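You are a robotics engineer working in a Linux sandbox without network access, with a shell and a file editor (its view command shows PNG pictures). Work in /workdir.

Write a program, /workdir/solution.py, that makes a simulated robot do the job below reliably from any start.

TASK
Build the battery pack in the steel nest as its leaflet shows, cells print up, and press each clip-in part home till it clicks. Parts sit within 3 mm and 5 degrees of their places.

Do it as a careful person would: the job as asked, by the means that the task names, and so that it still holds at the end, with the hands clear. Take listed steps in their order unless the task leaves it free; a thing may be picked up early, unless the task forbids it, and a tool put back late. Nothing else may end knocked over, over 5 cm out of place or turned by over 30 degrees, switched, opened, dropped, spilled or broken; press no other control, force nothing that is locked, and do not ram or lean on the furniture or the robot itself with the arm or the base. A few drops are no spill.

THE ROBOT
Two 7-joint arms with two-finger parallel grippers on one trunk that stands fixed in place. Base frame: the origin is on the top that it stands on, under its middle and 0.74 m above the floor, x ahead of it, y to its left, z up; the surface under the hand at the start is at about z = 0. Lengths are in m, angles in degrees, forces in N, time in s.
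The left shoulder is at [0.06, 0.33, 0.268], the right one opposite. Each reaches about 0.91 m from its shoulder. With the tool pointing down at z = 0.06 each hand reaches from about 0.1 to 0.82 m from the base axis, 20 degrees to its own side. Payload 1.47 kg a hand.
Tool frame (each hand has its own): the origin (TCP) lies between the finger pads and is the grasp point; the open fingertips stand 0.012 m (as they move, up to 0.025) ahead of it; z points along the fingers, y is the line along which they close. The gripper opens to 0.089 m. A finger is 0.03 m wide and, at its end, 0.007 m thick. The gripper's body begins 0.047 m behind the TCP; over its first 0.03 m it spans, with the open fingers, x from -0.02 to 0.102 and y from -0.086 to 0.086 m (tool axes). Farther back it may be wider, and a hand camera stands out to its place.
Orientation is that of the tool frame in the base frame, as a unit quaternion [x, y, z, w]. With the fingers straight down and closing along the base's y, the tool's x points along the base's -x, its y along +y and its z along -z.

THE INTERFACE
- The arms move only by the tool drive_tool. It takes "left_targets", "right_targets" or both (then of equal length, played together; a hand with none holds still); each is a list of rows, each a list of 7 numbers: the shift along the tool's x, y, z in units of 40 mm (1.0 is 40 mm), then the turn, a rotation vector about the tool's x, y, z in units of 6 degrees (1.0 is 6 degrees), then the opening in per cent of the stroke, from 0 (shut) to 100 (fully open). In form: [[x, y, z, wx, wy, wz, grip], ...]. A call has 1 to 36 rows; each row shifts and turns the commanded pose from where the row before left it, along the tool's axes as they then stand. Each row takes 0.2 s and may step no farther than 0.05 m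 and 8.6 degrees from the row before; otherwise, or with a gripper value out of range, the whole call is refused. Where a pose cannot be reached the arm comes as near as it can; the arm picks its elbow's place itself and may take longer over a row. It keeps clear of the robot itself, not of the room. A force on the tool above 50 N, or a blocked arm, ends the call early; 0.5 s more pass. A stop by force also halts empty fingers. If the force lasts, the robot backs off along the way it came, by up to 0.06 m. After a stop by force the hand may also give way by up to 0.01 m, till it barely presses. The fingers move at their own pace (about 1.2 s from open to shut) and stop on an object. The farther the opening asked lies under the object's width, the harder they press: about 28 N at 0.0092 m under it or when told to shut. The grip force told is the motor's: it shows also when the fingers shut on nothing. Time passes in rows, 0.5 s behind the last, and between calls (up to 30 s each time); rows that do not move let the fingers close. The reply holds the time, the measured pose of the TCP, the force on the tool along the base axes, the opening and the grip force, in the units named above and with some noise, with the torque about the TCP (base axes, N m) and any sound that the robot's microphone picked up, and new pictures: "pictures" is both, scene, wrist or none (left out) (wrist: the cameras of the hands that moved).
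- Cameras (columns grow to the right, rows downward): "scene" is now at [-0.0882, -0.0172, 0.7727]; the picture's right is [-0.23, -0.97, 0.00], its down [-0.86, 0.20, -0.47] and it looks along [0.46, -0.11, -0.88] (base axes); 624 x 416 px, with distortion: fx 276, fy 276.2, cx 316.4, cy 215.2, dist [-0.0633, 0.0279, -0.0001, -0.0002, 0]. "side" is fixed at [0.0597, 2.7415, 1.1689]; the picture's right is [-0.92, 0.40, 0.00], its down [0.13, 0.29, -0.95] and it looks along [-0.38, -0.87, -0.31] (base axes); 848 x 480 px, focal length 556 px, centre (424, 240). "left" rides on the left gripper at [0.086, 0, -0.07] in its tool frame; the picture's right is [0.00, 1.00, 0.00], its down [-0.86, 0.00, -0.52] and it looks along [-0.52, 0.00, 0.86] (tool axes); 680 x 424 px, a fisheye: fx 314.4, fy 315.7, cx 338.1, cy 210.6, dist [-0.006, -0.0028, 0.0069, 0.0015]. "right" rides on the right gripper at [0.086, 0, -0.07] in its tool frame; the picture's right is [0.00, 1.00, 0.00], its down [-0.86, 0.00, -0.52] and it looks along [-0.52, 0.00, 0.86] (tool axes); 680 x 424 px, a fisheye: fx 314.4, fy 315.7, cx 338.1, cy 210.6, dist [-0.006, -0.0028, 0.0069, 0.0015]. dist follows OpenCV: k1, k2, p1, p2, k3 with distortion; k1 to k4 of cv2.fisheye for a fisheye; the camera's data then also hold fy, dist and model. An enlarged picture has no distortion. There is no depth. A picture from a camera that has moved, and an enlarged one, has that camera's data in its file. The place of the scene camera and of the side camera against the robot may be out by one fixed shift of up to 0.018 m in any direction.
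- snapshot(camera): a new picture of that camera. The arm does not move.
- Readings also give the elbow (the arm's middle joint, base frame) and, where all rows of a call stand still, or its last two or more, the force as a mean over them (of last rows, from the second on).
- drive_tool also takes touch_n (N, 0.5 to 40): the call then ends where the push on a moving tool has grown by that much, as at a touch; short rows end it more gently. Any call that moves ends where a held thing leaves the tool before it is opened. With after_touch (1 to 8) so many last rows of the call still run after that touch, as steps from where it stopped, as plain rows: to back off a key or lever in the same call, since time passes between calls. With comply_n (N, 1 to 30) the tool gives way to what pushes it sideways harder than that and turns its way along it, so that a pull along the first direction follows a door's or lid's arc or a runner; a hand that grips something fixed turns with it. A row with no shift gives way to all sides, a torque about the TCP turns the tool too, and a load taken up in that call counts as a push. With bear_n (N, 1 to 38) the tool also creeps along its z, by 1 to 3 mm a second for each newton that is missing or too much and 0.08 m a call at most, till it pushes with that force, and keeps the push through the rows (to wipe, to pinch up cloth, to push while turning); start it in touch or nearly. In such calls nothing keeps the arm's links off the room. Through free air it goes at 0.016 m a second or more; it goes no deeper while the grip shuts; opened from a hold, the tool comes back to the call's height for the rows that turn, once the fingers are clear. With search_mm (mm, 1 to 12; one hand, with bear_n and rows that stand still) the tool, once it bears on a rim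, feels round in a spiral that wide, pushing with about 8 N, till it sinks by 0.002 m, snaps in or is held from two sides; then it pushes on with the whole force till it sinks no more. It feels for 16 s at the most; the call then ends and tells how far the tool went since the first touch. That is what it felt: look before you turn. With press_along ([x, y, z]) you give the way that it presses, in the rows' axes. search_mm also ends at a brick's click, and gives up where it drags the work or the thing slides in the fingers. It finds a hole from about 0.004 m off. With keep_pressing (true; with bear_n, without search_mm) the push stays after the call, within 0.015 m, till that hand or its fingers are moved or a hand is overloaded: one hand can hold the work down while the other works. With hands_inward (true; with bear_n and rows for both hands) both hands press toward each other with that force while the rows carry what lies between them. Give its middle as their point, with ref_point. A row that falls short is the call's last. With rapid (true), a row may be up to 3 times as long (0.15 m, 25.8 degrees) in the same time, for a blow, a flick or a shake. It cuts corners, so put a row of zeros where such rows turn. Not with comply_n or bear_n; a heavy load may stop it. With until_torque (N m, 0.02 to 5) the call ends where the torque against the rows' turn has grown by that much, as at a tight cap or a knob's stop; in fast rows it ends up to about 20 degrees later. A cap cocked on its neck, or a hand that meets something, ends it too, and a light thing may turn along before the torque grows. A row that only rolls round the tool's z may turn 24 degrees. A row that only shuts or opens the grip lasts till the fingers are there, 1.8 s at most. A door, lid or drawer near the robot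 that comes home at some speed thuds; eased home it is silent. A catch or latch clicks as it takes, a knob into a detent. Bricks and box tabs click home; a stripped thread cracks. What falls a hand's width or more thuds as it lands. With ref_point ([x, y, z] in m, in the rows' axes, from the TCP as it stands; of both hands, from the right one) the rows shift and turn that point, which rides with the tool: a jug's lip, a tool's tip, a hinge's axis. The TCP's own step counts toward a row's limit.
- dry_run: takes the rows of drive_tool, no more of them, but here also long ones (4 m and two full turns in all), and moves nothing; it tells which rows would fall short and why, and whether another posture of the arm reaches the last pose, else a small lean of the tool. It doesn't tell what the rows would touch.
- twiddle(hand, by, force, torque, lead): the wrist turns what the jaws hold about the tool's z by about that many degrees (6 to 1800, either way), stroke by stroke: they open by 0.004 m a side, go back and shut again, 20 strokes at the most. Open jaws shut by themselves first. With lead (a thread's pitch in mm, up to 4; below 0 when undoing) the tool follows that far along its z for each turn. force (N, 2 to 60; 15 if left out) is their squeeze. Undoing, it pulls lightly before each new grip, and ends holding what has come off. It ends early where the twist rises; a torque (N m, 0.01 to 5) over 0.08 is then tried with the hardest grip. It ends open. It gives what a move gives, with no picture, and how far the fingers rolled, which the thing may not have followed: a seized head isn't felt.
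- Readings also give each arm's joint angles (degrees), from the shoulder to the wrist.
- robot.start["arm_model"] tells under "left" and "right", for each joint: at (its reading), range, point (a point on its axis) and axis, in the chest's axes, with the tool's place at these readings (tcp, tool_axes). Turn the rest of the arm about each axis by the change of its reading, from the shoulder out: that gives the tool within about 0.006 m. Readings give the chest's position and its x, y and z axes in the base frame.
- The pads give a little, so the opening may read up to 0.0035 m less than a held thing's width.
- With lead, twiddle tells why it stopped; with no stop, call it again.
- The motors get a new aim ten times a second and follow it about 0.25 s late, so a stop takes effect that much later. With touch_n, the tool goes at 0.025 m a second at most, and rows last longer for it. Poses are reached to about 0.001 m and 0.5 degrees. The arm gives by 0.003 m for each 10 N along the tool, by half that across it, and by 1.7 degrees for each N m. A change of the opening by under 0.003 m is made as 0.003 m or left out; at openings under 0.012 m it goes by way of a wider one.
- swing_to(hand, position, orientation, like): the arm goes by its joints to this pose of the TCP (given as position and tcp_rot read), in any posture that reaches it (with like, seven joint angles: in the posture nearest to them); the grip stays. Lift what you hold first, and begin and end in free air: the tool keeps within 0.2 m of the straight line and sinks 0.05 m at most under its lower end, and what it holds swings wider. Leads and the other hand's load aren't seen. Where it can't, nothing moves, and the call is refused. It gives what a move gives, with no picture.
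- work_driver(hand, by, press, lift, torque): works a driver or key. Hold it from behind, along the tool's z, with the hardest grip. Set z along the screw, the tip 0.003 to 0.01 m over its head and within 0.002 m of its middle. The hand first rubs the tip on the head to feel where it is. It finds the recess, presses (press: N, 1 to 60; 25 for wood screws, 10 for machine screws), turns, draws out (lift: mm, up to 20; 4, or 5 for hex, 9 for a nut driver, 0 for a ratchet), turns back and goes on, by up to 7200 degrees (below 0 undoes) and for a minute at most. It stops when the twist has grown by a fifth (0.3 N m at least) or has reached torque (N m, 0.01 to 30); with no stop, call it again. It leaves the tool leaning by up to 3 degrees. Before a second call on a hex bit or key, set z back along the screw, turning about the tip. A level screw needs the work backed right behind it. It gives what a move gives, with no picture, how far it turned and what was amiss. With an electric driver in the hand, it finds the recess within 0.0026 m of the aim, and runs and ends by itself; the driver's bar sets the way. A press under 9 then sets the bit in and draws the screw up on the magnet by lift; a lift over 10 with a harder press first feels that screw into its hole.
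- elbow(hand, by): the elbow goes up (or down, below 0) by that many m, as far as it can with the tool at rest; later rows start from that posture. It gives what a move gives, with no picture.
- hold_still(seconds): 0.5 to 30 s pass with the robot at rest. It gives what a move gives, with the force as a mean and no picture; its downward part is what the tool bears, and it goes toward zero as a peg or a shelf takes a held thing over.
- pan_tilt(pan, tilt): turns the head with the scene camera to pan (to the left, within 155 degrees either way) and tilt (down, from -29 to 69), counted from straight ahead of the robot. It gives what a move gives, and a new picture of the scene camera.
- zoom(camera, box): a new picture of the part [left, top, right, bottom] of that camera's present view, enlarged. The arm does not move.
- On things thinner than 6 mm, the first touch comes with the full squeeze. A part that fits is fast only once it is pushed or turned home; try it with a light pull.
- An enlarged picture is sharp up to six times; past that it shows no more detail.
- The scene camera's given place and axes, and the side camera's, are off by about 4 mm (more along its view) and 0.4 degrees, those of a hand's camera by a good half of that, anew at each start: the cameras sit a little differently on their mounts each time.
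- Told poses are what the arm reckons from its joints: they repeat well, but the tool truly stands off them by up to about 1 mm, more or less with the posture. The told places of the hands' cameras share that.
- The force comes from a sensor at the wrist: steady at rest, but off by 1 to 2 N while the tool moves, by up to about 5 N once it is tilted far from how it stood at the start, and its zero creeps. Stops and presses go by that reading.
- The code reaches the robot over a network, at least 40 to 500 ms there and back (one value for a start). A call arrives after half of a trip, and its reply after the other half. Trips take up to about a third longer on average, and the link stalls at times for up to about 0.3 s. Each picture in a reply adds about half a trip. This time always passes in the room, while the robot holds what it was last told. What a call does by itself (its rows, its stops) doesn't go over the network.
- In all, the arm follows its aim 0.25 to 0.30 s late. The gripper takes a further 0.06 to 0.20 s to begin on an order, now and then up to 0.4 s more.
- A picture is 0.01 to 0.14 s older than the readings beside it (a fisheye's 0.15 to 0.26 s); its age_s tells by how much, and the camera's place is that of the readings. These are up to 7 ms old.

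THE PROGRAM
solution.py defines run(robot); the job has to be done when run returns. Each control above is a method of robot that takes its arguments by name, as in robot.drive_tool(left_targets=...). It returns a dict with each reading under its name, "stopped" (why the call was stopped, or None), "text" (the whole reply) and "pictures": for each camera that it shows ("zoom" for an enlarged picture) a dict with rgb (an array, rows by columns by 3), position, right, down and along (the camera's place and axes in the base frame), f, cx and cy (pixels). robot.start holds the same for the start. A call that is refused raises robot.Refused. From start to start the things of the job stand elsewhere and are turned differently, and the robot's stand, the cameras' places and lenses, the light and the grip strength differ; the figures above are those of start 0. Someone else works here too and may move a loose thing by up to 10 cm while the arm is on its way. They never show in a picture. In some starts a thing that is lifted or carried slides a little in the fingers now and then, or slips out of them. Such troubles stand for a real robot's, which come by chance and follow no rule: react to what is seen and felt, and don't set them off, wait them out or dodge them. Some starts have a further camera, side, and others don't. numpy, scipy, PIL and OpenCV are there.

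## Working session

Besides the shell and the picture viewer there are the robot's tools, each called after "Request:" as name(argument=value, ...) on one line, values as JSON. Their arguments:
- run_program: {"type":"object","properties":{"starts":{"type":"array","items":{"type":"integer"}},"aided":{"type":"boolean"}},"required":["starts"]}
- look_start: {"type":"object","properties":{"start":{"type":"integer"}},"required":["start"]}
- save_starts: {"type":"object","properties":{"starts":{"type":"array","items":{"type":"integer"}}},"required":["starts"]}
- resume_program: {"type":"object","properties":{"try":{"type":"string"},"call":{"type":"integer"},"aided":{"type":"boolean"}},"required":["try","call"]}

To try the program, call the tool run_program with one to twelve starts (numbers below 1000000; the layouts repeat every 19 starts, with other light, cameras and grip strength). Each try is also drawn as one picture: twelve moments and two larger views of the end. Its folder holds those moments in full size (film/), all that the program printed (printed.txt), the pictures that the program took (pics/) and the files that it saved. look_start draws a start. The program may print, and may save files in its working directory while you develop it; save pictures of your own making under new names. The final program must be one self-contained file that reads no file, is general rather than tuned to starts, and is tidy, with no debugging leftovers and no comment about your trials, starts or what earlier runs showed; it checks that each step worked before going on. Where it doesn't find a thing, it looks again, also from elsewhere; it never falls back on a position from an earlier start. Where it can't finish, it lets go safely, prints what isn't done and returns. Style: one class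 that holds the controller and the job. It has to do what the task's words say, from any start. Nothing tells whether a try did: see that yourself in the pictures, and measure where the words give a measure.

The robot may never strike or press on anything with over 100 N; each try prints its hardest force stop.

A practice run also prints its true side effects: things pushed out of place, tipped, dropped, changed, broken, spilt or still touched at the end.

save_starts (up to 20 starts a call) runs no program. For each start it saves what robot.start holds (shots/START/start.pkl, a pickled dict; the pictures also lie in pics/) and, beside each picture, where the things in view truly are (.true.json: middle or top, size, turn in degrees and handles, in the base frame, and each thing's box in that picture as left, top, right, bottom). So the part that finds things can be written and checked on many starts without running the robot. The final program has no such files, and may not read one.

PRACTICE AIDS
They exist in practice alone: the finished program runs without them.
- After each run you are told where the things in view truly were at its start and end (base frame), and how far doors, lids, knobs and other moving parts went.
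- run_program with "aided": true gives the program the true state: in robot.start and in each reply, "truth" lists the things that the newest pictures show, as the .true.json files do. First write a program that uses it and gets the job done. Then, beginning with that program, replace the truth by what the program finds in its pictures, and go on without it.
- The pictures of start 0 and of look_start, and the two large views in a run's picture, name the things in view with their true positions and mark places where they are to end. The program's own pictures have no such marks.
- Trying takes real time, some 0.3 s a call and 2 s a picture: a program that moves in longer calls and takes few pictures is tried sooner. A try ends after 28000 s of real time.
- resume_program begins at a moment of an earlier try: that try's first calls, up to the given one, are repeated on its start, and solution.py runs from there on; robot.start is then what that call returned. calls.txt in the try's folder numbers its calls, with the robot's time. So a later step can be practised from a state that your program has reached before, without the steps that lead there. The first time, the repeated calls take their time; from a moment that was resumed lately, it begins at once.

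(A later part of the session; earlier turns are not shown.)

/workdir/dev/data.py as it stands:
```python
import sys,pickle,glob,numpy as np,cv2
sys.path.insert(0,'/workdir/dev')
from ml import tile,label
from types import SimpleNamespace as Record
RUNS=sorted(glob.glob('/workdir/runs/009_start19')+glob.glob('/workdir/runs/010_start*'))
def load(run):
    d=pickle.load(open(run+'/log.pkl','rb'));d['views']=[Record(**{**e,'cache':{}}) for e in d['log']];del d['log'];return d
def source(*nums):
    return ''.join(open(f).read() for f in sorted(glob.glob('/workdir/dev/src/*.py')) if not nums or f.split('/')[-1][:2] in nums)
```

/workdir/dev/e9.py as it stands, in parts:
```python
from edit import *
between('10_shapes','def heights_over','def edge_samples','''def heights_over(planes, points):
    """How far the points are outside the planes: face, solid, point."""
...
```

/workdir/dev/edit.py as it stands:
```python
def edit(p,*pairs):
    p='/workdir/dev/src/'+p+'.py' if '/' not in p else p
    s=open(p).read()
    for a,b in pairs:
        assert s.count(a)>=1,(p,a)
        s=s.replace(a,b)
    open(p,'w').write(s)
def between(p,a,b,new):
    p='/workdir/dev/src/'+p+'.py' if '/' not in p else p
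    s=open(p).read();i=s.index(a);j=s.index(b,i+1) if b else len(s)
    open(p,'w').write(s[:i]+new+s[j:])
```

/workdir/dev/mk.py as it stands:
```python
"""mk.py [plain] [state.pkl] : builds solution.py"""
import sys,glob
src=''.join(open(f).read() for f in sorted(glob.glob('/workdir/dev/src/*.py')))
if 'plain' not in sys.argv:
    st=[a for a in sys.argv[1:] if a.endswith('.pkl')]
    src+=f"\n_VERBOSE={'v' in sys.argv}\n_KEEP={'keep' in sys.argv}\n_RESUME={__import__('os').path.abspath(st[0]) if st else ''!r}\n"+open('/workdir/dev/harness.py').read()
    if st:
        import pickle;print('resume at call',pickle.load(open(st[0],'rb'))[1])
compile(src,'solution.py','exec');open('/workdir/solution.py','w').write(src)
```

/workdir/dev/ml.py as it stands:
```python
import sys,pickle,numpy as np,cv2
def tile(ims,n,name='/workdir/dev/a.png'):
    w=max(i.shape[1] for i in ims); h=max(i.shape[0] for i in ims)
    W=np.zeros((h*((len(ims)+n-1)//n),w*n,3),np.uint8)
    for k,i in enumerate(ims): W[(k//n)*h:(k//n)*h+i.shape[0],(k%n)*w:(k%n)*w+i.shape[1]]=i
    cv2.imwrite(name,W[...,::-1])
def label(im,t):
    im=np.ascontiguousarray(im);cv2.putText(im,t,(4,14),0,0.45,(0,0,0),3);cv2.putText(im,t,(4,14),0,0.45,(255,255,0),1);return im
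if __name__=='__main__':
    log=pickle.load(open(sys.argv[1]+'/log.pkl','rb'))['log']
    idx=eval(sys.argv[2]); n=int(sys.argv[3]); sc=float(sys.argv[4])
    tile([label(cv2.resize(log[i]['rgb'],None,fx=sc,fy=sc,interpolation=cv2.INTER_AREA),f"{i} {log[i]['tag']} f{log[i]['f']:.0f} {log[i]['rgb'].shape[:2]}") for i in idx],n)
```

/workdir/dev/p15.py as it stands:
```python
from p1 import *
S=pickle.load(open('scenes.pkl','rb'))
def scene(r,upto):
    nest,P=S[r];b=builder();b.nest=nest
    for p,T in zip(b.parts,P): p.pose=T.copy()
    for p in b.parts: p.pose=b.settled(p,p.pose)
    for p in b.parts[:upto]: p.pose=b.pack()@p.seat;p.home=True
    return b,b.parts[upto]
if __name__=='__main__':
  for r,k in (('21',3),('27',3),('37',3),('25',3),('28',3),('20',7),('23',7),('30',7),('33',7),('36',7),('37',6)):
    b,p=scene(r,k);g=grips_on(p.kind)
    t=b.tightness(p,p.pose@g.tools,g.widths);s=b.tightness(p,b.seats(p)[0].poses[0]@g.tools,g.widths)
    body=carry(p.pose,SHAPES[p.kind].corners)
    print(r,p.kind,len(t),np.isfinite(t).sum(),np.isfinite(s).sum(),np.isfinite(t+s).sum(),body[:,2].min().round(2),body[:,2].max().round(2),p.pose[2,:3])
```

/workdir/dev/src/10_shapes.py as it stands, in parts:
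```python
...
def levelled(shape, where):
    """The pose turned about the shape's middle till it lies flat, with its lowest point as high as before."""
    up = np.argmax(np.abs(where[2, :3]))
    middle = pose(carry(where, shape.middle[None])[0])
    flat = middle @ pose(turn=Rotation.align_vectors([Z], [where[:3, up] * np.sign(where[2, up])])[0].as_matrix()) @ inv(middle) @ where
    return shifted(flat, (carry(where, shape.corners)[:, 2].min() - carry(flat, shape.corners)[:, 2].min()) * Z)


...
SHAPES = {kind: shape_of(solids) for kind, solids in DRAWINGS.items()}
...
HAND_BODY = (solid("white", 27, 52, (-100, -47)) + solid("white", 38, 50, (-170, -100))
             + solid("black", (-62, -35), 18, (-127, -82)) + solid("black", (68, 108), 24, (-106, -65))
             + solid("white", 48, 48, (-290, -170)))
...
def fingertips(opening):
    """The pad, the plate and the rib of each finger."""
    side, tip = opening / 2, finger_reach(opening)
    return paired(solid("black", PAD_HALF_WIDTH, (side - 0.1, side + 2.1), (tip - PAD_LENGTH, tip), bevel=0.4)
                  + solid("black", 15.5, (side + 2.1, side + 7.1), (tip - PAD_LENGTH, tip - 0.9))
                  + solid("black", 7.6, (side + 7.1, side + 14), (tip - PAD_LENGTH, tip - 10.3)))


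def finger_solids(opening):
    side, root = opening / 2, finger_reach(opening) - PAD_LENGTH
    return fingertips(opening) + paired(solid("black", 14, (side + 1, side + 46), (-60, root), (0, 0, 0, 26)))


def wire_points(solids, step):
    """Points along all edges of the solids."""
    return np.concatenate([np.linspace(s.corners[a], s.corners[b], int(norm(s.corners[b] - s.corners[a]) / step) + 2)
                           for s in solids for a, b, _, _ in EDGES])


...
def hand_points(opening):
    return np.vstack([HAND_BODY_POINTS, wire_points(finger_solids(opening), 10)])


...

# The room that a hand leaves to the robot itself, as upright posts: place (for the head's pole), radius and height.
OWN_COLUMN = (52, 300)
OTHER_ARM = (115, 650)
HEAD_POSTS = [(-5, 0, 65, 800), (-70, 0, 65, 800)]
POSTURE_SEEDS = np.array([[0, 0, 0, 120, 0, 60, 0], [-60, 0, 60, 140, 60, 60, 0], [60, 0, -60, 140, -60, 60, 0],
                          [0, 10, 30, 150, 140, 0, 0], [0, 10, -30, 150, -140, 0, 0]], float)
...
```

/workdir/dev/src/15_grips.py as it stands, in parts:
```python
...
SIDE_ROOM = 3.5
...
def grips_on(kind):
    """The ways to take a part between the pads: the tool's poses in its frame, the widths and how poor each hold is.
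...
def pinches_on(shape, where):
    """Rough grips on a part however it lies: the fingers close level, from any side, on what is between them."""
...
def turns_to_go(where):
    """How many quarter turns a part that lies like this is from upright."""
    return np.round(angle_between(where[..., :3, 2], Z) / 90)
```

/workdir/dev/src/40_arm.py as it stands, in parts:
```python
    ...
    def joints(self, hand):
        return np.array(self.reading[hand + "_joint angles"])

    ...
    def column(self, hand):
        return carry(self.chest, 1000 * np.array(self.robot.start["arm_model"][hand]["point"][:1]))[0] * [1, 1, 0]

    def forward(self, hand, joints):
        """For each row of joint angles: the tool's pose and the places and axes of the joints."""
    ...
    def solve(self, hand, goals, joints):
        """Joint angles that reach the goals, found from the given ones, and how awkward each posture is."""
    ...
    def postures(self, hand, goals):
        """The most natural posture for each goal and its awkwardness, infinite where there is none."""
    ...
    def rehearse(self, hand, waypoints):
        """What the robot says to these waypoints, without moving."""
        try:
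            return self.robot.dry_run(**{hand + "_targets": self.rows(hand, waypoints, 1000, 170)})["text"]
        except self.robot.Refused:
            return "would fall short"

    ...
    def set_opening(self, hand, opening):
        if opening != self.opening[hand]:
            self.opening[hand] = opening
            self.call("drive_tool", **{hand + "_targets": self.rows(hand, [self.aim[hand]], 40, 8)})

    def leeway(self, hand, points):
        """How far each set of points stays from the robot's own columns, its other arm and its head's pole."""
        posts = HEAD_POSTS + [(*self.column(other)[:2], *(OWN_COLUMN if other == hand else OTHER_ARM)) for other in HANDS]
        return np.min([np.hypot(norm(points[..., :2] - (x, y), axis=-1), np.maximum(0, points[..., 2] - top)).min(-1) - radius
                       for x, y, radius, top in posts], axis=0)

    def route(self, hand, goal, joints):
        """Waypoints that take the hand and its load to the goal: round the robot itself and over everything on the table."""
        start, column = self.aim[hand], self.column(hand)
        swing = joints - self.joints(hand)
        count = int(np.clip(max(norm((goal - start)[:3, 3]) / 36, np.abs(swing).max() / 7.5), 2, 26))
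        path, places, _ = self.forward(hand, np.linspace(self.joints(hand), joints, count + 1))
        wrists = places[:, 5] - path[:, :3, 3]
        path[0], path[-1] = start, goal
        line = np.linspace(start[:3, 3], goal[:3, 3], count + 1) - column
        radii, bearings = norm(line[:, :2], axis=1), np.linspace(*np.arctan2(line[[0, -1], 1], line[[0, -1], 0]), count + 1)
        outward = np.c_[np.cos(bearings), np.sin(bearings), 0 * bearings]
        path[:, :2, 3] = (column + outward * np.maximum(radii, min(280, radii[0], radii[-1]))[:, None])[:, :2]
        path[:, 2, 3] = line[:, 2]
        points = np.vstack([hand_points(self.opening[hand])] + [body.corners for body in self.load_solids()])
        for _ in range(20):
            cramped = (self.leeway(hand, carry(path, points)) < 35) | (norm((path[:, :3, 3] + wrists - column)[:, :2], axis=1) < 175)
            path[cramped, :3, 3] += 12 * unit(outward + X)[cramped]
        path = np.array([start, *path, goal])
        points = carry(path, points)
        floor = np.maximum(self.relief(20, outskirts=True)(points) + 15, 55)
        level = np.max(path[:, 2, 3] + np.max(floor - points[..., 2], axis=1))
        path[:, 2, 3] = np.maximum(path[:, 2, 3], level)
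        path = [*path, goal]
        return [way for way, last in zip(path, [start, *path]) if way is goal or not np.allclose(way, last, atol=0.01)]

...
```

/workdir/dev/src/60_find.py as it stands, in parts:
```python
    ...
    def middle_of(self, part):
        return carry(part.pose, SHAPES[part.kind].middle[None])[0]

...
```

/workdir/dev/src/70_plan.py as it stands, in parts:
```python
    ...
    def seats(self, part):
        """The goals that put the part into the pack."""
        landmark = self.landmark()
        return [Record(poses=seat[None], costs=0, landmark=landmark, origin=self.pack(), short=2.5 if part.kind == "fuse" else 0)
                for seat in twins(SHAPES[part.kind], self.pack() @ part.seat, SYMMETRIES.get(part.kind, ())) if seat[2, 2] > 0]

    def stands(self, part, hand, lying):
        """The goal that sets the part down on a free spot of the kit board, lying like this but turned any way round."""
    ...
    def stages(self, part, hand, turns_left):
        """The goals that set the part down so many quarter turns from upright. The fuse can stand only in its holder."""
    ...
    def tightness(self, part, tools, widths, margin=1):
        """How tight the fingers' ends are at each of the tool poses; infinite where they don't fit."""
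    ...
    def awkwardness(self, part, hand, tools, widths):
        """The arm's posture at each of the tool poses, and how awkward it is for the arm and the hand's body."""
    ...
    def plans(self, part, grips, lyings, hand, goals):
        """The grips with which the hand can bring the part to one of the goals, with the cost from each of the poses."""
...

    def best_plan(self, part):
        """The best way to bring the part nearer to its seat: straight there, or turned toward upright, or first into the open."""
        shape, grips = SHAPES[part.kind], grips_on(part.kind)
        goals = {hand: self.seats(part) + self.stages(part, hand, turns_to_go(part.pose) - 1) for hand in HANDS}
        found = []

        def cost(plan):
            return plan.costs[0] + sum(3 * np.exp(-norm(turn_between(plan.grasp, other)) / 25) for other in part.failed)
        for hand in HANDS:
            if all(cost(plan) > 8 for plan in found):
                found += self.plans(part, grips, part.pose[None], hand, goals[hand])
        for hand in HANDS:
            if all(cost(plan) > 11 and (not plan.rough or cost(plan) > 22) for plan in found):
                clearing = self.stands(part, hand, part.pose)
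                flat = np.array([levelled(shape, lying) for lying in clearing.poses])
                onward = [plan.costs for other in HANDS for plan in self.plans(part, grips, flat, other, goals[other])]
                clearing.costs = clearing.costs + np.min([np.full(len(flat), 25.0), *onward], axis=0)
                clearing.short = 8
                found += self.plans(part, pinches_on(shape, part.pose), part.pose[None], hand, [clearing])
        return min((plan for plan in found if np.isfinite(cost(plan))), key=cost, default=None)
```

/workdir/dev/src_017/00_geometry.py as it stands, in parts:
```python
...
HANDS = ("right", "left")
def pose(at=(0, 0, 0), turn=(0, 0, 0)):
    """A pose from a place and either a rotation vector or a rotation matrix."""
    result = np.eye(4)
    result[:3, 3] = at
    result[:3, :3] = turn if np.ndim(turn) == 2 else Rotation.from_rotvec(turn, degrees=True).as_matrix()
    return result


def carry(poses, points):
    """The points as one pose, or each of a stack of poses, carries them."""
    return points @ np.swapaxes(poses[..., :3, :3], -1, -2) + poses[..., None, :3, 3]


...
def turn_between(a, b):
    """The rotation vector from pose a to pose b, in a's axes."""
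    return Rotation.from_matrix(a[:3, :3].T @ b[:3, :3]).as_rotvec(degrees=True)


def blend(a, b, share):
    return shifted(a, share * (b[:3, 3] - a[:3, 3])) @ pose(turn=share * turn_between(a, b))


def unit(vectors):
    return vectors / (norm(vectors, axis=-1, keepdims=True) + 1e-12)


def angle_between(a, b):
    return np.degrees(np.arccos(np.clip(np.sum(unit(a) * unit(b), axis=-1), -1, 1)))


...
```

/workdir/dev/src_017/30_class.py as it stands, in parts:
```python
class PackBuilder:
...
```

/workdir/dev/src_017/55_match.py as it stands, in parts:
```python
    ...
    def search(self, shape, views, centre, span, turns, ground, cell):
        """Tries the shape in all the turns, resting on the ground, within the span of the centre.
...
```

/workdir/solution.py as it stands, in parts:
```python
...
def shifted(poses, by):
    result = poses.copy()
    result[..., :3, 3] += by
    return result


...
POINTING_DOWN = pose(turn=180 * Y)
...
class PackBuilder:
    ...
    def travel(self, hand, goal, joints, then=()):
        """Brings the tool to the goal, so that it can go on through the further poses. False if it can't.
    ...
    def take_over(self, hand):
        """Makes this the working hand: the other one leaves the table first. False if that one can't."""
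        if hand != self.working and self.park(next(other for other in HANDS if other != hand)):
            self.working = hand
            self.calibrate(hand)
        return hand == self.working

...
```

```bash
cd /workdir/dev; for s in 55 28; do sed -e 's/(1 is at the shoulder)//' -e 's/  */ /g' -e 's/\[ /[/g' -e 's/\. / /g' -e 's/\.\]/]/g' -e "s/the arm would meet the robot's//" -e 's/reaches the last pose//' -e 's/ and [0-9.]* degrees//' -e 's/another posture of the arm/other/' ../runs/020_start$s/log.txt | grep -v "True 1 " | cut -c1-170 | head -c 4500; echo ======; done
```

```text
 dry 18 20 row 19:  body; short by 0.011 m; no clear posture  from here)
9 grip c1.5 want[5 -14 1 167 -18 78 -10] [140 -392 10] False 2 [-2 -7 -23 154 -6 74 122] [204 -411 82]
 dry 32 23 row 22:  body; short by 0.014 m; no clear posture  from here)
17 grip c2.4 want[-46 -26 71 168 -1 74 150] [140 -392 10] False 2 [52 2 -52 136 2 51 -2] [450 -330 108]
 dry 40 22 row 19:  body; short by 0.237 m; other )
21 grip c0.4 want[148 -18 2 168 -26 73 -18] [20 -196 10] True 4 [133 -19 19 169 -22 71 -22] [19 -196 84]
 dry 46 20 row 2:  body; short by 0.045 m; other )
 dry 48 15 row 2:  body; short by 0.045 m; other )
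 swing True None
22 look [140 -392 10] True 4 [-1 -11 3 159 -12 72 -133] [204 -373 82]
 dry 60 9 row 8:  body; short by 0.015 m; no clear posture  from here)
27 grip c1.8 want[-16 -22 1 168 -10 75 -9] [140 -392 10] False 2 [30 -24 20 164 19 74 -62] [114 -197 91]
 elbow [7 43 54 100 -26 84 27] [31 31 22 101 -7 79 12] 1.6 [0 0 0] None
 dry 78 18 row 9: the arm would meet the other arm; short by 0.021 m; other )
 dry 82 17 row 8: the arm would meet the other arm; short by 0.022 m; other )
 swing True None
 dry 84 13 row 10:  body; short by 0.016 m; other )
 dry 85 20 row 17:  body; short by 0.02 m; other )
 dry 89 20 row 17:  body; short by 0.019 m; other )
 swing True None
 dry 91 27 row 24:  body; short by 0.004 m; other )
36 look [20 -196 10] True 11 [57 -8 10 156 19 72 136] [68 -151 83]
 elbow [40 -10 -36 149 -22 38 -99] [40 -10 -36 149 -22 38 -99] 1.6 [0 0 0] None
 dry 112 22 row 21:  body; short by 0.021 m; no clear posture  from here; it does with the tool turned by [9.0, 28.0, 7.0] degrees about the base
49 grip c5.1 want[-23 -20 -23 166 -173 -39 58] [172 -368 10] False 2 [40 -10 -36 149 -22 38 -99] [435 -320 106]
 elbow [40 -10 -36 149 -22 38 -99] [40 -10 -36 149 -22 38 -99] 1.9 [0 0 0] None
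 dry 132 21 row 21:  body; short by 0.017 m; no clear posture  from here)
59 grip c1.4 want[-123 -35 88 156 24 88 153] [140 -392 10] False 2 [-5 -41 -32 169 -19 74 13] [172 -412 101]
 dry 142 22 row 16:  body; short by 0.008 m; other )
 dry 146 21 row 18:  body; short by 0.021 m; other )
 swing True None
 dry 148 13 row 10:  body; short by 0.015 m; other )
 dry 149 20 row 17:  body; short by 0.018 m; other )
 dry 153 20 row 17:  body; short by 0.019 m; other )
 swing True None
 dry 155 27 row 25:  body; short by 0.017 m; other )
 dry 156 26 row 22:  body; short by 0.016 m; other )
 dry 160 26 row 22:  body; short by 0.016 m; other )
 swing True None
 dry 162 27 row 23:  body; short by 0.017 m; other )
 dry 163 13 row 12:  body; short by 0.253 m; other )
 dry 167 13 row 12:  body; short by 0.253 m; other )
 swing True None
 dry 169 14 row 13:  body; short by 0.261 m; other )
64 look [20 -196 10] True 21 [54 -8 12 156 19 72 135] [68 -149 83]
 dry 178 25 row 24:  body; short by 0.01 m; no clear posture  from here)
69 grip c1.4 want[-121 -29 84 157 21 86 158] [140 -392 10] False 2 [54 -19 -15 156 -4 51 13] [279 -145 108]
======
 dry 62 25 row 18: joint 4 at its end ; short by 0.01 m; other )
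 dry 66 22 row 16: joint 4 at its end ; short by 0.02 m; other )
 swing True None
31 grip c1.2 want[-40 10 14 160 144 -50 -7] [62 -479 10] True 5 [-34 10 7 160 145 -49 -8] [62 -480 84]
 dry 72 18 row 7:  body; short by 0.036 m; other )
33 grip c0.0 want[29 -14 -0 158 -1 37 -37] [340 -180 10] True 4 [-43 -45 75 154 54 56 -77] [340 -180 85]
 elbow [-156 -14 70 153 8 78 168] [-144 -10 58 154 4 77 172] 1.2 [-0 0 0] None
 elbow [-96 18 54 134 -58 20 146] [-86 14 44 135 -50 16 141] 1.5 [-0 -0 0] None
 elbow [-40 0 55 153 -1 82 -0] [-40 -0 55 153 -1 81 -1] 1.0 [-0 -0 0] None
 elbow [-15 -21 50 153 13 46 -67] [-7 -18 41 153 8 46 -63] 1.4 [-0 0 -0] None
 elbow [-18 -14 44 149 17 50 13] [-18 -14 44 149 17 50 13] 1.3 [0 0 0] None
 elbow [14 -36 47 173 0 70 141] [42 -27 14 172 -17 72 157] 1.6 [-0 0 0] None
 elbow [-46 -35 -69 154 -17 57 154] [-83 -16 -30 155 11 56 131] 2.0 [-0 0 -0] None
 elbow [-69 3 -40 144 19 73 14] [-69 2 -40 144 18 72 14] 1.1 [0 -0 0] None
 elbow [-0 2 38 154 -14 82 -5] [-0 2 38 154 -14 82 -6] 1.1 [-0 0 0] None
 elbow [-87 17 49 132 -58 27 -12] [-73 13 34 133 -51 23 -16] 1.6 [-0 0 0] None
 elbow [-20 -17 46 156 6 71 55] [-3 -14 29 156 1 71 60] 1.6 [0 0 -0] None
======
```

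```bash
cd /workdir/dev; cat > b3.py <<'E'
import sys,pickle,re
from data import *
exec(source())
np.set_printoptions(suppress=True,linewidth=200,precision=0)
start,_=pickle.load(open('/workdir/runs/018_start55/body.pkl','rb'))
b=PackBuilder(Record(start=start));h='right';col=b.column(h)
def robot_ik(q,goal):
    low,high=np.transpose(start['arm_model'][h]['range'])
    for _ in range(12):
        t,p,a=b.forward(h,q[None]);e=np.r_[(goal-t[0])[:3,3]/300,Rotation.from_matrix(goal[:3,:3]@t[0,:3,:3].T).as_rotvec()]
        J=np.c_[np.cross(a[0],t[0,:3,3]-p[0])/300,a[0]].T
        q=np.clip(q+np.degrees(J.T@np.linalg.solve(J@J.T+1e-3*np.eye(6),e)),low,high)
    return q
for s in (55,28):
  D=pickle.load(open(f'/workdir/runs/020_start{s}/data.pkl','rb'))
  for n,(name,q0,t0,path,r,q1,op) in enumerate(D):
    if name=='rehearse' and 'fall short' in r and len(path)>1:
        m=re.search(r"\(row (\d+): (.*?); short by ([\d.]+) m",r);k=int(m.group(1))-1;short=1000*float(m.group(3))
        q=q0;last=t0
        k=min(k,len(path)-1)
        for T in path[:k]:
            for sh in (.33,.66,1): q=robot_ik(q,blend(last,T,sh))
            last=T
        L=norm((path[k]-last)[:3,3]);T=blend(last,path[k],np.clip(1-short/max(L,1e-3),0,1));q=robot_ik(q,T)
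        P=carry(T,hand_points(op));pl=b.forward(h,q[None])[1][0]
        j=np.argmin(norm(P[:,:2]-[-5,0],axis=1))
        print(s,n,m.group(2)[-10:],f'{k}/{len(path)} L{L:.0f} sh{short:.0f}',T[:3,3],'col',int(norm((P-col)[:,:2],axis=1).min()),'pole',P[j],'elbow',pl[3]+[0,0,0],'wrist',pl[5],'q',q)
E
python b3.py
```

```text
55 18 bot's body 18/20 L24 sh11 [ 150. -396.  101.] col 80 pole [ 167. -319.  134.] elbow [  36. -360.  563.] wrist [ 277. -316.  312.] q [ 24. -16. -19. 164. -22.  83.  -8.]
55 32 bot's body 21/23 L24 sh14 [ 153. -397.  113.] col 77 pole [ 229. -261.  176.] elbow [  40. -346.  565.] wrist [ 268. -272.  308.] q [ 23. -15.  -7. 164. -23.  86. 169.]
55 40 bot's body 18/22 L243 sh237 [180. -12.  91.] col 277 pole [ -5.   2. 199.] elbow [  59. -265.  559.] wrist [ 41. -19. 309.] q [ 79.   2.  15. 146. -51.  62. -15.]
55 46 bot's body 1/20 L240 sh45 [135. -39.  99.] col 197 pole [ -3.  -3. 187.] elbow [  61. -331.  566.] wrist [ -1. -98. 311.] q [106. -11.  -1. 160. -59.  59. -36.]
55 48 bot's body 1/15 L240 sh45 [135. -39.  91.] col 197 pole [ -3.  -3. 179.] elbow [  59. -323.  566.] wrist [  0. -96. 304.] q [105.  -9.  -1. 160. -60.  58. -35.]
55 60 bot's body 7/9 L24 sh15 [ 154. -397.   89.] col 81 pole [ 165. -345.  142.] elbow [  16. -316.  562.] wrist [ 264. -384.  322.] q [-16. -19.   1. 165. -10.  75.  -9.]
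55 78  other arm 8/18 L34 sh21 [239. 103. 161.] col 437 pole [163. 103. 233.] elbow [ 139. -177.  511.] wrist [163. 156. 402.] q [ 54.  26.  30.  98. -33.  90.  39.]
55 82  other arm 7/17 L35 sh22 [239. 103. 168.] col 437 pole [162. 105. 238.] elbow [ 140. -178.  511.] wrist [164. 157. 409.] q [ 53.  26.  31.  97. -33.  91.  41.]
55 84 bot's body 9/13 L41 sh16 [144.  15. 114.] col 270 pole [ -5.   5. 363.] elbow [ 162. -317.  547.] wrist [ 55. -48. 348.] q [160. -22. -65. 150. -65.  64.  73.]
55 85 bot's body 16/20 L27 sh20 [133.  38. 105.] col 269 pole [ -3.  18. 266.] elbow [ 169. -287.  542.] wrist [127.  -0. 343.] q [ 175.  -21.  -91.  139.  -56.   73. -123.]
55 89 bot's body 16/20 L27 sh19 [132.  38. 105.] col 269 pole [ -4.  18. 266.] elbow [ 170. -287.  541.] wrist [127.  -0. 343.] q [ 175.  -21.  -91.  139.  -56.   73. -123.]
55 91 bot's body 23/27 L18 sh4 [103.  38.  98.] col 274 pole [  9.  -4. 175.] elbow [  36. -237.  550.] wrist [-12.  32. 329.] q [ 110.    9.   -9.  133.  -34.   65. -138.]
55 112 bot's body 20/22 L36 sh21 [ 193. -371.   88.] col 79 pole [ 198. -279.  177.] elbow [  23. -331.  563.] wrist [ 221. -486.  318.] q [ -25.  -16.  -19.  162. -168.  -39.   56.]
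55 132 bot's body 20/21 L45 sh17 [ 140. -392.  102.] col 73 pole [ 133. -358.  101.] elbow [  83. -331.  565.] wrist [ 259. -493.  308.] q [-61.  -7.  22. 157.   3.  84. 175.]
55 142 bot's body 15/22 L6 sh8 [91.  6. 97.] col 141 pole [  8. -16. 111.] elbow [ -18. -372.  552.] wrist [  45. -191.  258.] q [ 54. -23.  46. 180.  10. -14. -13.]
55 146 bot's body 17/21 L24 sh21 [117.  16. 105.] col 193 pole [ -7.  -6. 296.] elbow [ 102. -376.  559.] wrist [  86. -113.  327.] q [110. -20. -26. 163. -72.  30.  64.]
55 148 bot's body 9/13 L41 sh15 [143.  15. 113.] col 270 pole [ -7.   5. 362.] elbow [ 159. -316.  549.] wrist [ 54. -48. 348.] q [160. -22. -64. 150. -64.  64.  73.]
55 149 bot's body 16/20 L27 sh18 [131.  38. 104.] col 269 pole [ -5.  18. 265.] elbow [ 172. -287.  540.] wrist [128.  -0. 343.] q [ 175.  -21.  -91.  139.  -56.   74. -123.]
55 153 bot's body 16/20 L27 sh19 [132.  38. 105.] col 269 pole [ -4.  18. 266.] elbow [ 171. -287.  541.] wrist [127.  -0. 343.] q [ 175.  -21.  -91.  139.  -56.   73. -123.]
55 155 bot's body 24/27 L17 sh17 [99. 37. 97.] col 274 pole [  7.  -7. 175.] elbow [  35. -237.  550.] wrist [-17.  30. 328.] q [ 110.    9.   -8.  133.  -35.   65. -140.]
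55 156 bot's body 21/26 L18 sh16 [141.  26. 114.] col 284 pole [ -3.   6. 319.] elbow [  59. -282.  562.] wrist [ 49.   1. 354.] q [105.  -1. -13. 140. -34.  58. -83.]
55 160 bot's body 21/26 L18 sh16 [141.  26. 114.] col 284 pole [ -3.   6. 319.] elbow [  60. -282.  562.] wrist [ 49.   1. 354.] q [105.  -1. -13. 140. -34.  58. -83.]
55 162 bot's body 22/27 L18 sh17 [141.  26. 113.] col 280 pole [  2.   4. 293.] elbow [  61. -283.  562.] wrist [ 49.  -0. 353.] q [122.  -1. -30. 140. -34.  58. -77.]
55 163 bot's body 11/13 L261 sh253 [108.  13. 105.] col 263 pole [ -2.   1. 192.] elbow [  54. -301.  564.] wrist [ 25. -28. 346.] q [ 89.  -5.   7. 146. -34.  53.  98.]
55 167 bot's body 11/13 L261 sh253 [108.  13. 105.] col 263 pole [ -2.   1. 192.] elbow [  54. -301.  564.] wrist [ 25. -28. 346.] q [ 89.  -5.   7. 146. -34.  53.  98.]
55 169 bot's body 12/14 L261 sh261 [113.  20. 105.] col 276 pole [ -3.  -1. 237.] elbow [  49. -307.  565.] wrist [ 30. -35. 344.] q [ 78.  -6.  17. 147. -36.  49.  87.]
55 178 bot's body 23/25 L24 sh10 [ 149. -395.  105.] col 81 pole [ 144. -361.  104.] elbow [  71. -345.  565.] wrist [ 257. -503.  313.] q [-34.  -7.  -7. 155.   2.  85. 175.]
28 62  shoulder) 17/25 L39 sh10 [ 153. -554.   89.] col 98 pole [ 123. -412.  346.] elbow [ -69. -163.  478.] wrist [  98. -438.  338.] q [-56. -55. -14. 181. -41.  34. 126.]
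28 66  shoulder) 15/22 L47 sh20 [ 178. -552.  119.] col 82 pole [ 107. -398.  364.] elbow [ -94. -132.  428.] wrist [ 110. -410.  363.] q [-53. -68.  -4. 181. -26.  39. 125.]
28 72 bot's body 6/18 L42 sh36 [ 321. -596.   94.] col 93 pole [ 185. -349.  189.] elbow [ 121. -565.  441.] wrist [ 192. -380.  151.] q [  96.  -47. -135.  171.   15.  -94.  -27.]
```

```bash
cd /workdir/dev; cat > b4.py <<'E'
import sys,pickle
from data import *
exec(source())
from scipy.optimize import least_squares
np.set_printoptions(suppress=True,linewidth=200,precision=0)
D=[d for d in pickle.load(open('body_d.pkl','rb')) if d['qq'][3]<178.5 and min(d['res'])[0]<110]
col=np.array([60,-330,0.]);T=np.array([d['T'] for d in D]);print(len(T))
groups=[wire_points(fingertips(30),8),wire_points(finger_solids(30)[6:],8)]+[wire_points([s],10) for s in HAND_BODY]
P=[carry(T,g)-col for g in groups]
def dist(p):
    posts=[(0,0,p[0],p[1]),p[2:6]];extra=np.r_[0,p[6:]]
    return np.array([[np.hypot(norm(Q[...,:2]-(x,y),axis=-1),np.maximum(0,Q[...,2]-top)).min(1)-r-e for Q,e in zip(P,extra)] for x,y,r,top in posts]).reshape(-1,len(T)).T
p0=np.r_[62,290,20,-10,55,80,0,0,0,0,0,0.]
r=least_squares(lambda p:np.r_[dist(p).min(1),0.05*(p-p0)],p0,loss='soft_l1',f_scale=2,diff_step=None,x_scale=10)
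print(r.x);e=dist(r.x);k=e.argmin(1);e=e.min(1)
print(np.percentile(e,[1,5,25,50,75,95,99]),np.bincount(k))
for b in (0,60,100,-80):
  for zs in ((20,),(60,),(120,200)):
    u=np.array([d['bearing']==b and d['z'] in zs for d in D]); print(b,zs,u.sum(),np.percentile(e[u],[5,50,95]))
E
python b4.py; python - <<'E'
import cv2,glob
im=cv2.imread(sorted(glob.glob('/workdir/runs/017_start55/film/*'))[-1]);print(sorted(glob.glob('/workdir/runs/017_start55/film/*'))[-4:],im.shape)
E
```

```text
279
[ 67. 264.  15.  -1.  64.  95.   5.  -3. -12.  -1.  -9.   0.]
[-21. -10.  -4.  -0.   4.  10.  19.] [45 58  6  0 21 47  0 72 12  1  0  5 12]
0 (20,) 27 [-13.  -2.   8.]
0 (60,) 13 [-3.  4.  7.]
0 (120, 200) 48 [-6.  1.  8.]
60 (20,) 28 [-18.  -1.  17.]
60 (60,) 4 [4. 4. 5.]
60 (120, 200) 33 [-6. -3.  6.]
100 (20,) 8 [-11.   0.  16.]
100 (60,) 4 [-3. -1.  1.]
100 (120, 200) 27 [-9. -2.  7.]
-80 (20,) 36 [-20.  -2.  12.]
-80 (60,) 9 [0. 3. 7.]
-80 (120, 200) 42 [-6.  3. 12.]
['/workdir/runs/017_start55/film/08_933s.png', '/workdir/runs/017_start55/film/09_1094s.png', '/workdir/runs/017_start55/film/10_1349s.png', '/workdir/runs/017_start55/film/11_1579s.png'] (400, 640, 3)
```

```bash
cd /workdir/dev; python - <<'E'
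from edit import *
between('10_shapes','# The room that a hand leaves','POSTURE_SEEDS','''# The room that a hand leaves to the robot itself, as upright posts: x, y, radius and height.
HEAD_POSTS = [(-5, 0, 65, 800), (-70, 0, 65, 800)]
OWN_POSTS = [(0, 0, 57, 280), (15, 0, 57, 95)]
OTHER_ARM_POSTS = [(0, 0, 115, 650)]
''')
edit('40_arm',('''        posts = HEAD_POSTS + [(*self.column(other)[:2], *(OWN_COLUMN if other == hand else OTHER_ARM)) for other in HANDS]
''','''        posts = np.vstack([HEAD_POSTS] + [np.add(OWN_POSTS if other == hand else OTHER_ARM_POSTS, [*self.column(other), 0]) for other in HANDS])
'''),('''        for _ in range(20):
''','''        away = unit(X + outward * (outward[:, 1:2] * column[1] > 0))
        for _ in range(20):
'''),('12 * unit(outward + X)[cramped]','12 * away[cramped]'))
between('70_plan','    def best_plan(',None,'''    def can_take(self, plan):
        """Whether the arm can get to the plan's grasp. The robot is asked if that lies close to its own body."""
        opening = plan.width + 2 * SIDE_ROOM
        if plan.hand != self.working or self.leeway(plan.hand, carry(plan.grasp, hand_points(opening))) > 35:
            return True
        self.set_opening(plan.hand, opening)
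        return "no clear posture" not in self.rehearse(plan.hand, [plan.grasp])

    def best_plan(self, part):
        """The best way to bring the part nearer to its seat: straight there, or turned toward upright, or first into the open."""
        shape, grips = SHAPES[part.kind], grips_on(part.kind)
        goals = {hand: self.seats(part) + self.stages(part, hand, turns_to_go(part.pose) - 1) for hand in HANDS}
        found = []

        def cost(plan):
            return plan.costs[0] + sum(3 * np.exp(-norm(turn_between(plan.grasp, other)) / 25) for other in part.failed)

        def keep_best(plans):
            ranked = sorted((plan for plan in plans if np.isfinite(cost(plan))), key=cost)
            found.extend(itertools.islice(filter(self.can_take, ranked), 1))
        for hand in HANDS:
            if all(cost(plan) > 8 for plan in found):
                keep_best(self.plans(part, grips, part.pose[None], hand, goals[hand]))
        for hand in HANDS:
            if all(cost(plan) > 11 and (not plan.rough or cost(plan) > 22) for plan in found):
                clearing = self.stands(part, hand, part.pose)
                flat = np.array([levelled(shape, lying) for lying in clearing.poses])
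                onward = [plan.costs for other in HANDS for plan in self.plans(part, grips, flat, other, goals[other])]
                clearing.costs = clearing.costs + np.min([np.full(len(flat), 25.0), *onward], axis=0)
                clearing.short = 8
                keep_best(self.plans(part, pinches_on(shape, part.pose), part.pose[None], hand, [clearing]))
        return min(found, key=cost, default=None)

''')
E
cat > p23.py <<'E'
from p15 import *
for r,k in (('27',2),('37',6),('36',5),('25',5),('31',2),('31',5),('19',5),('28',5)):
    b,p=scene(r,k);pl=b.best_plan(p);m=b.middle_of(p)
    print(r,p.kind,m,norm(m[:2]-[60,-330]).round(),p.pose[2,:3],pl and (pl.hand,pl.rough,pl.costs[0].round(1),pl.width,angle_between(pl.grasp[:3,2],-Z).round(),b.leeway(pl.hand,carry(pl.grasp,hand_points(pl.width+7))).round(),pl.joints.round()))
    if not pl:
        for g in (grips_on(p.kind),pinches_on(SHAPES[p.kind],p.pose)):
            T=p.pose@g.tools;t=b.tightness(p,T,g.widths);u=np.flatnonzero(np.isfinite(t));u=u[::max(1,len(u)//600)]
            T=np.concatenate([T[u],T[u]@pose(turn=180*Z)]);w=np.tile(g.widths[u],2)
            lw=b.leeway('right',carry(T,hand_points(35)));q,c=b.postures('right',T);aw=b.awkwardness(p,'right',T,w)[1]
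            print('  ',len(T),'leeway ok',(lw>3).sum(),'ik',np.isfinite(c).sum(),'both',((lw>3)&np.isfinite(c)).sum(),'all',np.isfinite(aw).sum(),aw.min())
E
python p23.py
```

```text
27 cell [  21.13 -195.12    5.05] 140.0 [-0.  0.  1.] None
   1256 leeway ok 130 ik 296 both 0 all 0 inf
   1270 leeway ok 234 ik 373 both 0 all 0 inf
37 terminal block [ 179.94 -304.01   11.95] 123.0 [ 0.84  0.55 -0.  ] None
   1342 leeway ok 293 ik 559 both 223 all 51 0.7688557932444575
   1422 leeway ok 362 ik 712 both 197 all 120 0.7953953088601348
36 tab bridge [  60.92 -221.26    5.1 ] 109.0 [ 1. -0. -0.] ('right', True, np.float64(15.2), np.float64(29.0), np.float64(20.0), np.float64(4.0), array([  69.,    7.,  -13.,  161., -161.,  -32.,    8.]))
25 tab bridge [ 141.23 -390.99   13.1 ] 102.0 [1. 0. 0.] ('right', False, np.float64(11.5), np.float64(28.0), np.float64(35.0), np.float64(13.0), array([-75., -17.,  -2., 175.,  18.,  55.,  13.]))
31 cell [ 149.92 -248.77    9.44] 121.0 [-0.08 -0.07  0.99] None
   1358 leeway ok 302 ik 973 both 248 all 136 1.1743435017629327
   2272 leeway ok 366 ik 1723 both 249 all 184 1.2141164467961565
31 tab bridge [ 173.33 -366.82    8.77] 119.0 [ 0.92 -0.    0.39] ('right', False, np.float64(6.8), np.float64(28.0), np.float64(62.0), np.float64(13.0), array([ 69.,  13., -26., 161., -22.,  66., 171.]))
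19 tab bridge [ 127.65 -207.3     5.1 ] 140.0 [ 1.  0. -0.] ('right', True, np.float64(12.0), np.float64(24.0), np.float64(20.0), np.float64(16.0), array([  66.,   14.,  -26.,  152., -160.,  -37.,   -1.]))
28 tab bridge [  32.06 -444.64    5.1 ] 118.0 [ 1. -0. -0.] ('right', False, np.float64(7.7), np.float64(28.0), np.float64(55.0), np.float64(20.0), array([-147.,   45.,  -26.,  145., -139.,  -60.,  -22.]))
```

```bash
cd /workdir/dev; cat > t_pole.py <<'E'
def run(robot):
    import re
    np.set_printoptions(suppress=True,linewidth=200,precision=0)
    b=PackBuilder(robot);h='right'
    b.take_over(h);b.set_opening(h,30)
    def probe(G,way,n,tag):
        line=[shifted(G,way*6*k) for k in range(1,n)]
        t=b.rehearse(h,line);m=re.search(r"\(row (\d+): (.*?); short by ([\d.]+) m",t)
        if not m: print(tag,'free to',line[-1][:3,3]);return
        T=shifted(line[int(m.group(1))-1],-way*1000*float(m.group(3)));P=carry(T,hand_points(30))
        sel=np.abs(P[:,1])<45 if way[0] else np.abs(P[:,0]+100)<150
        j=np.argmax(P[sel]@way);q=b.solve(h,T[None],b.joints(h)[None])[0];print(tag,m.group(2)[-12:],T[:3,3],'lead',P[sel][j],'wrist',b.forward(h,q)[1][0,5])
    def go(G):
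        q,c=b.postures(h,G[None]);return b.travel(h,G,q[0])
    b.nest=pose((270,-180,8),-90*Z)
    for z in (90,300):
        for yaw in (0,180):
            G=pose((150,0,z),yaw*Z)@POINTING_DOWN
            if go(G): probe(G,-X,36,f'front z{z} yaw{yaw}')
    for x in (-40,-90,-140):
        for yaw in (0,90):
            G=pose((x,-175,130),yaw*Z)@POINTING_DOWN
            if go(G): probe(G,Y,30,f'side x{x} yaw{yaw}')
            else: print('no go',x,yaw)
E
python - <<'E'
from edit import *
edit('10_shapes',('HEAD_POSTS = [(-5, 0, 65, 800), (-70, 0, 65, 800)]','HEAD_POSTS = [(-100, 0, 50, 800)]'))
E
python mk.py plain; cat t_pole.py >> ../solution.py
```

```text
(no output)
```

Request:
run_program(starts=[27], aided=true)

```text
start 27: the program ran to its end; ended at 100 s after 49 calls; force stops 0; side effects: none; picture: runs/021_start27/film.png
truly, at the start (base frame, m): pack chassis middle [0.279, 0.216, 0.022], turned 118.0 degrees; pack cell middle [0.02, -0.196, 0.005], turned -86.0 degrees; spacer pad middle [0.403, -0.12, 0.01], turned 152.0 degrees; pack cell middle [0.299, -0.241, 0.013], turned -90.0 degrees; protection board middle [0.447, -0.24, 0.021], turned -90.0 degrees; tab bridge middle [0.094, -0.121, 0.005], turned 172.0 degrees; terminal block middle [0.331, -0.349, 0.014], turned -134.0 degrees; fuse middle [0.385, -0.359, 0.011], turned -105.0 degrees; pack cover middle [0.419, 0.088, 0.023], turned -114.0 degrees; terminal cap middle [0.427, -0.308, 0.014], turned -54.0 degrees; pack leaflet middle [0.618, -0.178, 0.133], turned -88.0 degrees; pack kit board middle [0.335, -0.08, 0.008], turned -90.0 degrees; new anvil middle [0.365, 0.25, 0.019], turned -90.0 degrees; assembly nest middle [0.27, -0.08, 0.018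], turned -90.0 degrees; anvil holder middle [0.365, 0.25, 0.005], turned -90.0 degrees; stop bar middle [0.293, 0.4, 0.096], turned -90.0 degrees
truly, at the end (base frame, m): pack chassis middle [0.279, 0.216, 0.022], turned 118.0 degrees; pack cell middle [0.02, -0.196, 0.005], turned -86.0 degrees; spacer pad middle [0.403, -0.12, 0.01], turned 152.0 degrees; pack cell middle [0.299, -0.241, 0.013], turned -90.0 degrees; protection board middle [0.447, -0.24, 0.021], turned -90.0 degrees; tab bridge middle [0.094, -0.121, 0.005], turned 172.0 degrees; terminal block middle [0.331, -0.349, 0.014], turned -134.0 degrees; fuse middle [0.385, -0.359, 0.011], turned -105.0 degrees; pack cover middle [0.419, 0.088, 0.023], turned -114.0 degrees; terminal cap middle [0.427, -0.308, 0.014], turned -54.0 degrees; stop bar middle [0.293, 0.4, 0.096], turned -90.0 degrees; upper die shoe middle [0.287, 0.4, 0.073], turned -90.0 degrees; knurled nut middle [0.242, 0.4, 0.055], turned -90.0 degrees; burnt anvil middle [0.385, 0.52, 0.014], turned -90.0 degrees; keeper plate middle [0.259, 0.4, 0.044], turned -90.0 degrees; assembly nest middle [0.27, -0.08, 0.018], turned -90.0 degrees
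front z90 yaw0 robot's body [107.   0.  90.] lead [ -1. -24. 196.] wrist [ 97. -75. 337.]
front z90 yaw180 robot's body [54.  0. 90.] lead [ -8.  18. 172.] wrist [ 55. -76. 337.]
front z300 yaw0 robot's body [ 54.   0. 300.] lead [-54. -24. 406.] wrist [ 59. -76. 547.]
front z300 yaw180 robot's body [  0.   0. 300.] lead [-62.  18. 382.] wrist [ 11. -75. 547.]
side x-40 yaw0 robot's body [-40. -83. 130.] lead [-26. -22. 190.] wrist [ -10. -153.  377.]
no go -40 90
side x-90 yaw0 robot's body [-90. -55. 130.] lead [-76.   6. 190.] wrist [ -52. -121.  377.]
no go -90 90
side x-140 yaw0 free to [-140.   -1.  130.]
side x-140 yaw90 free to [-140.   -1.  130.]
```

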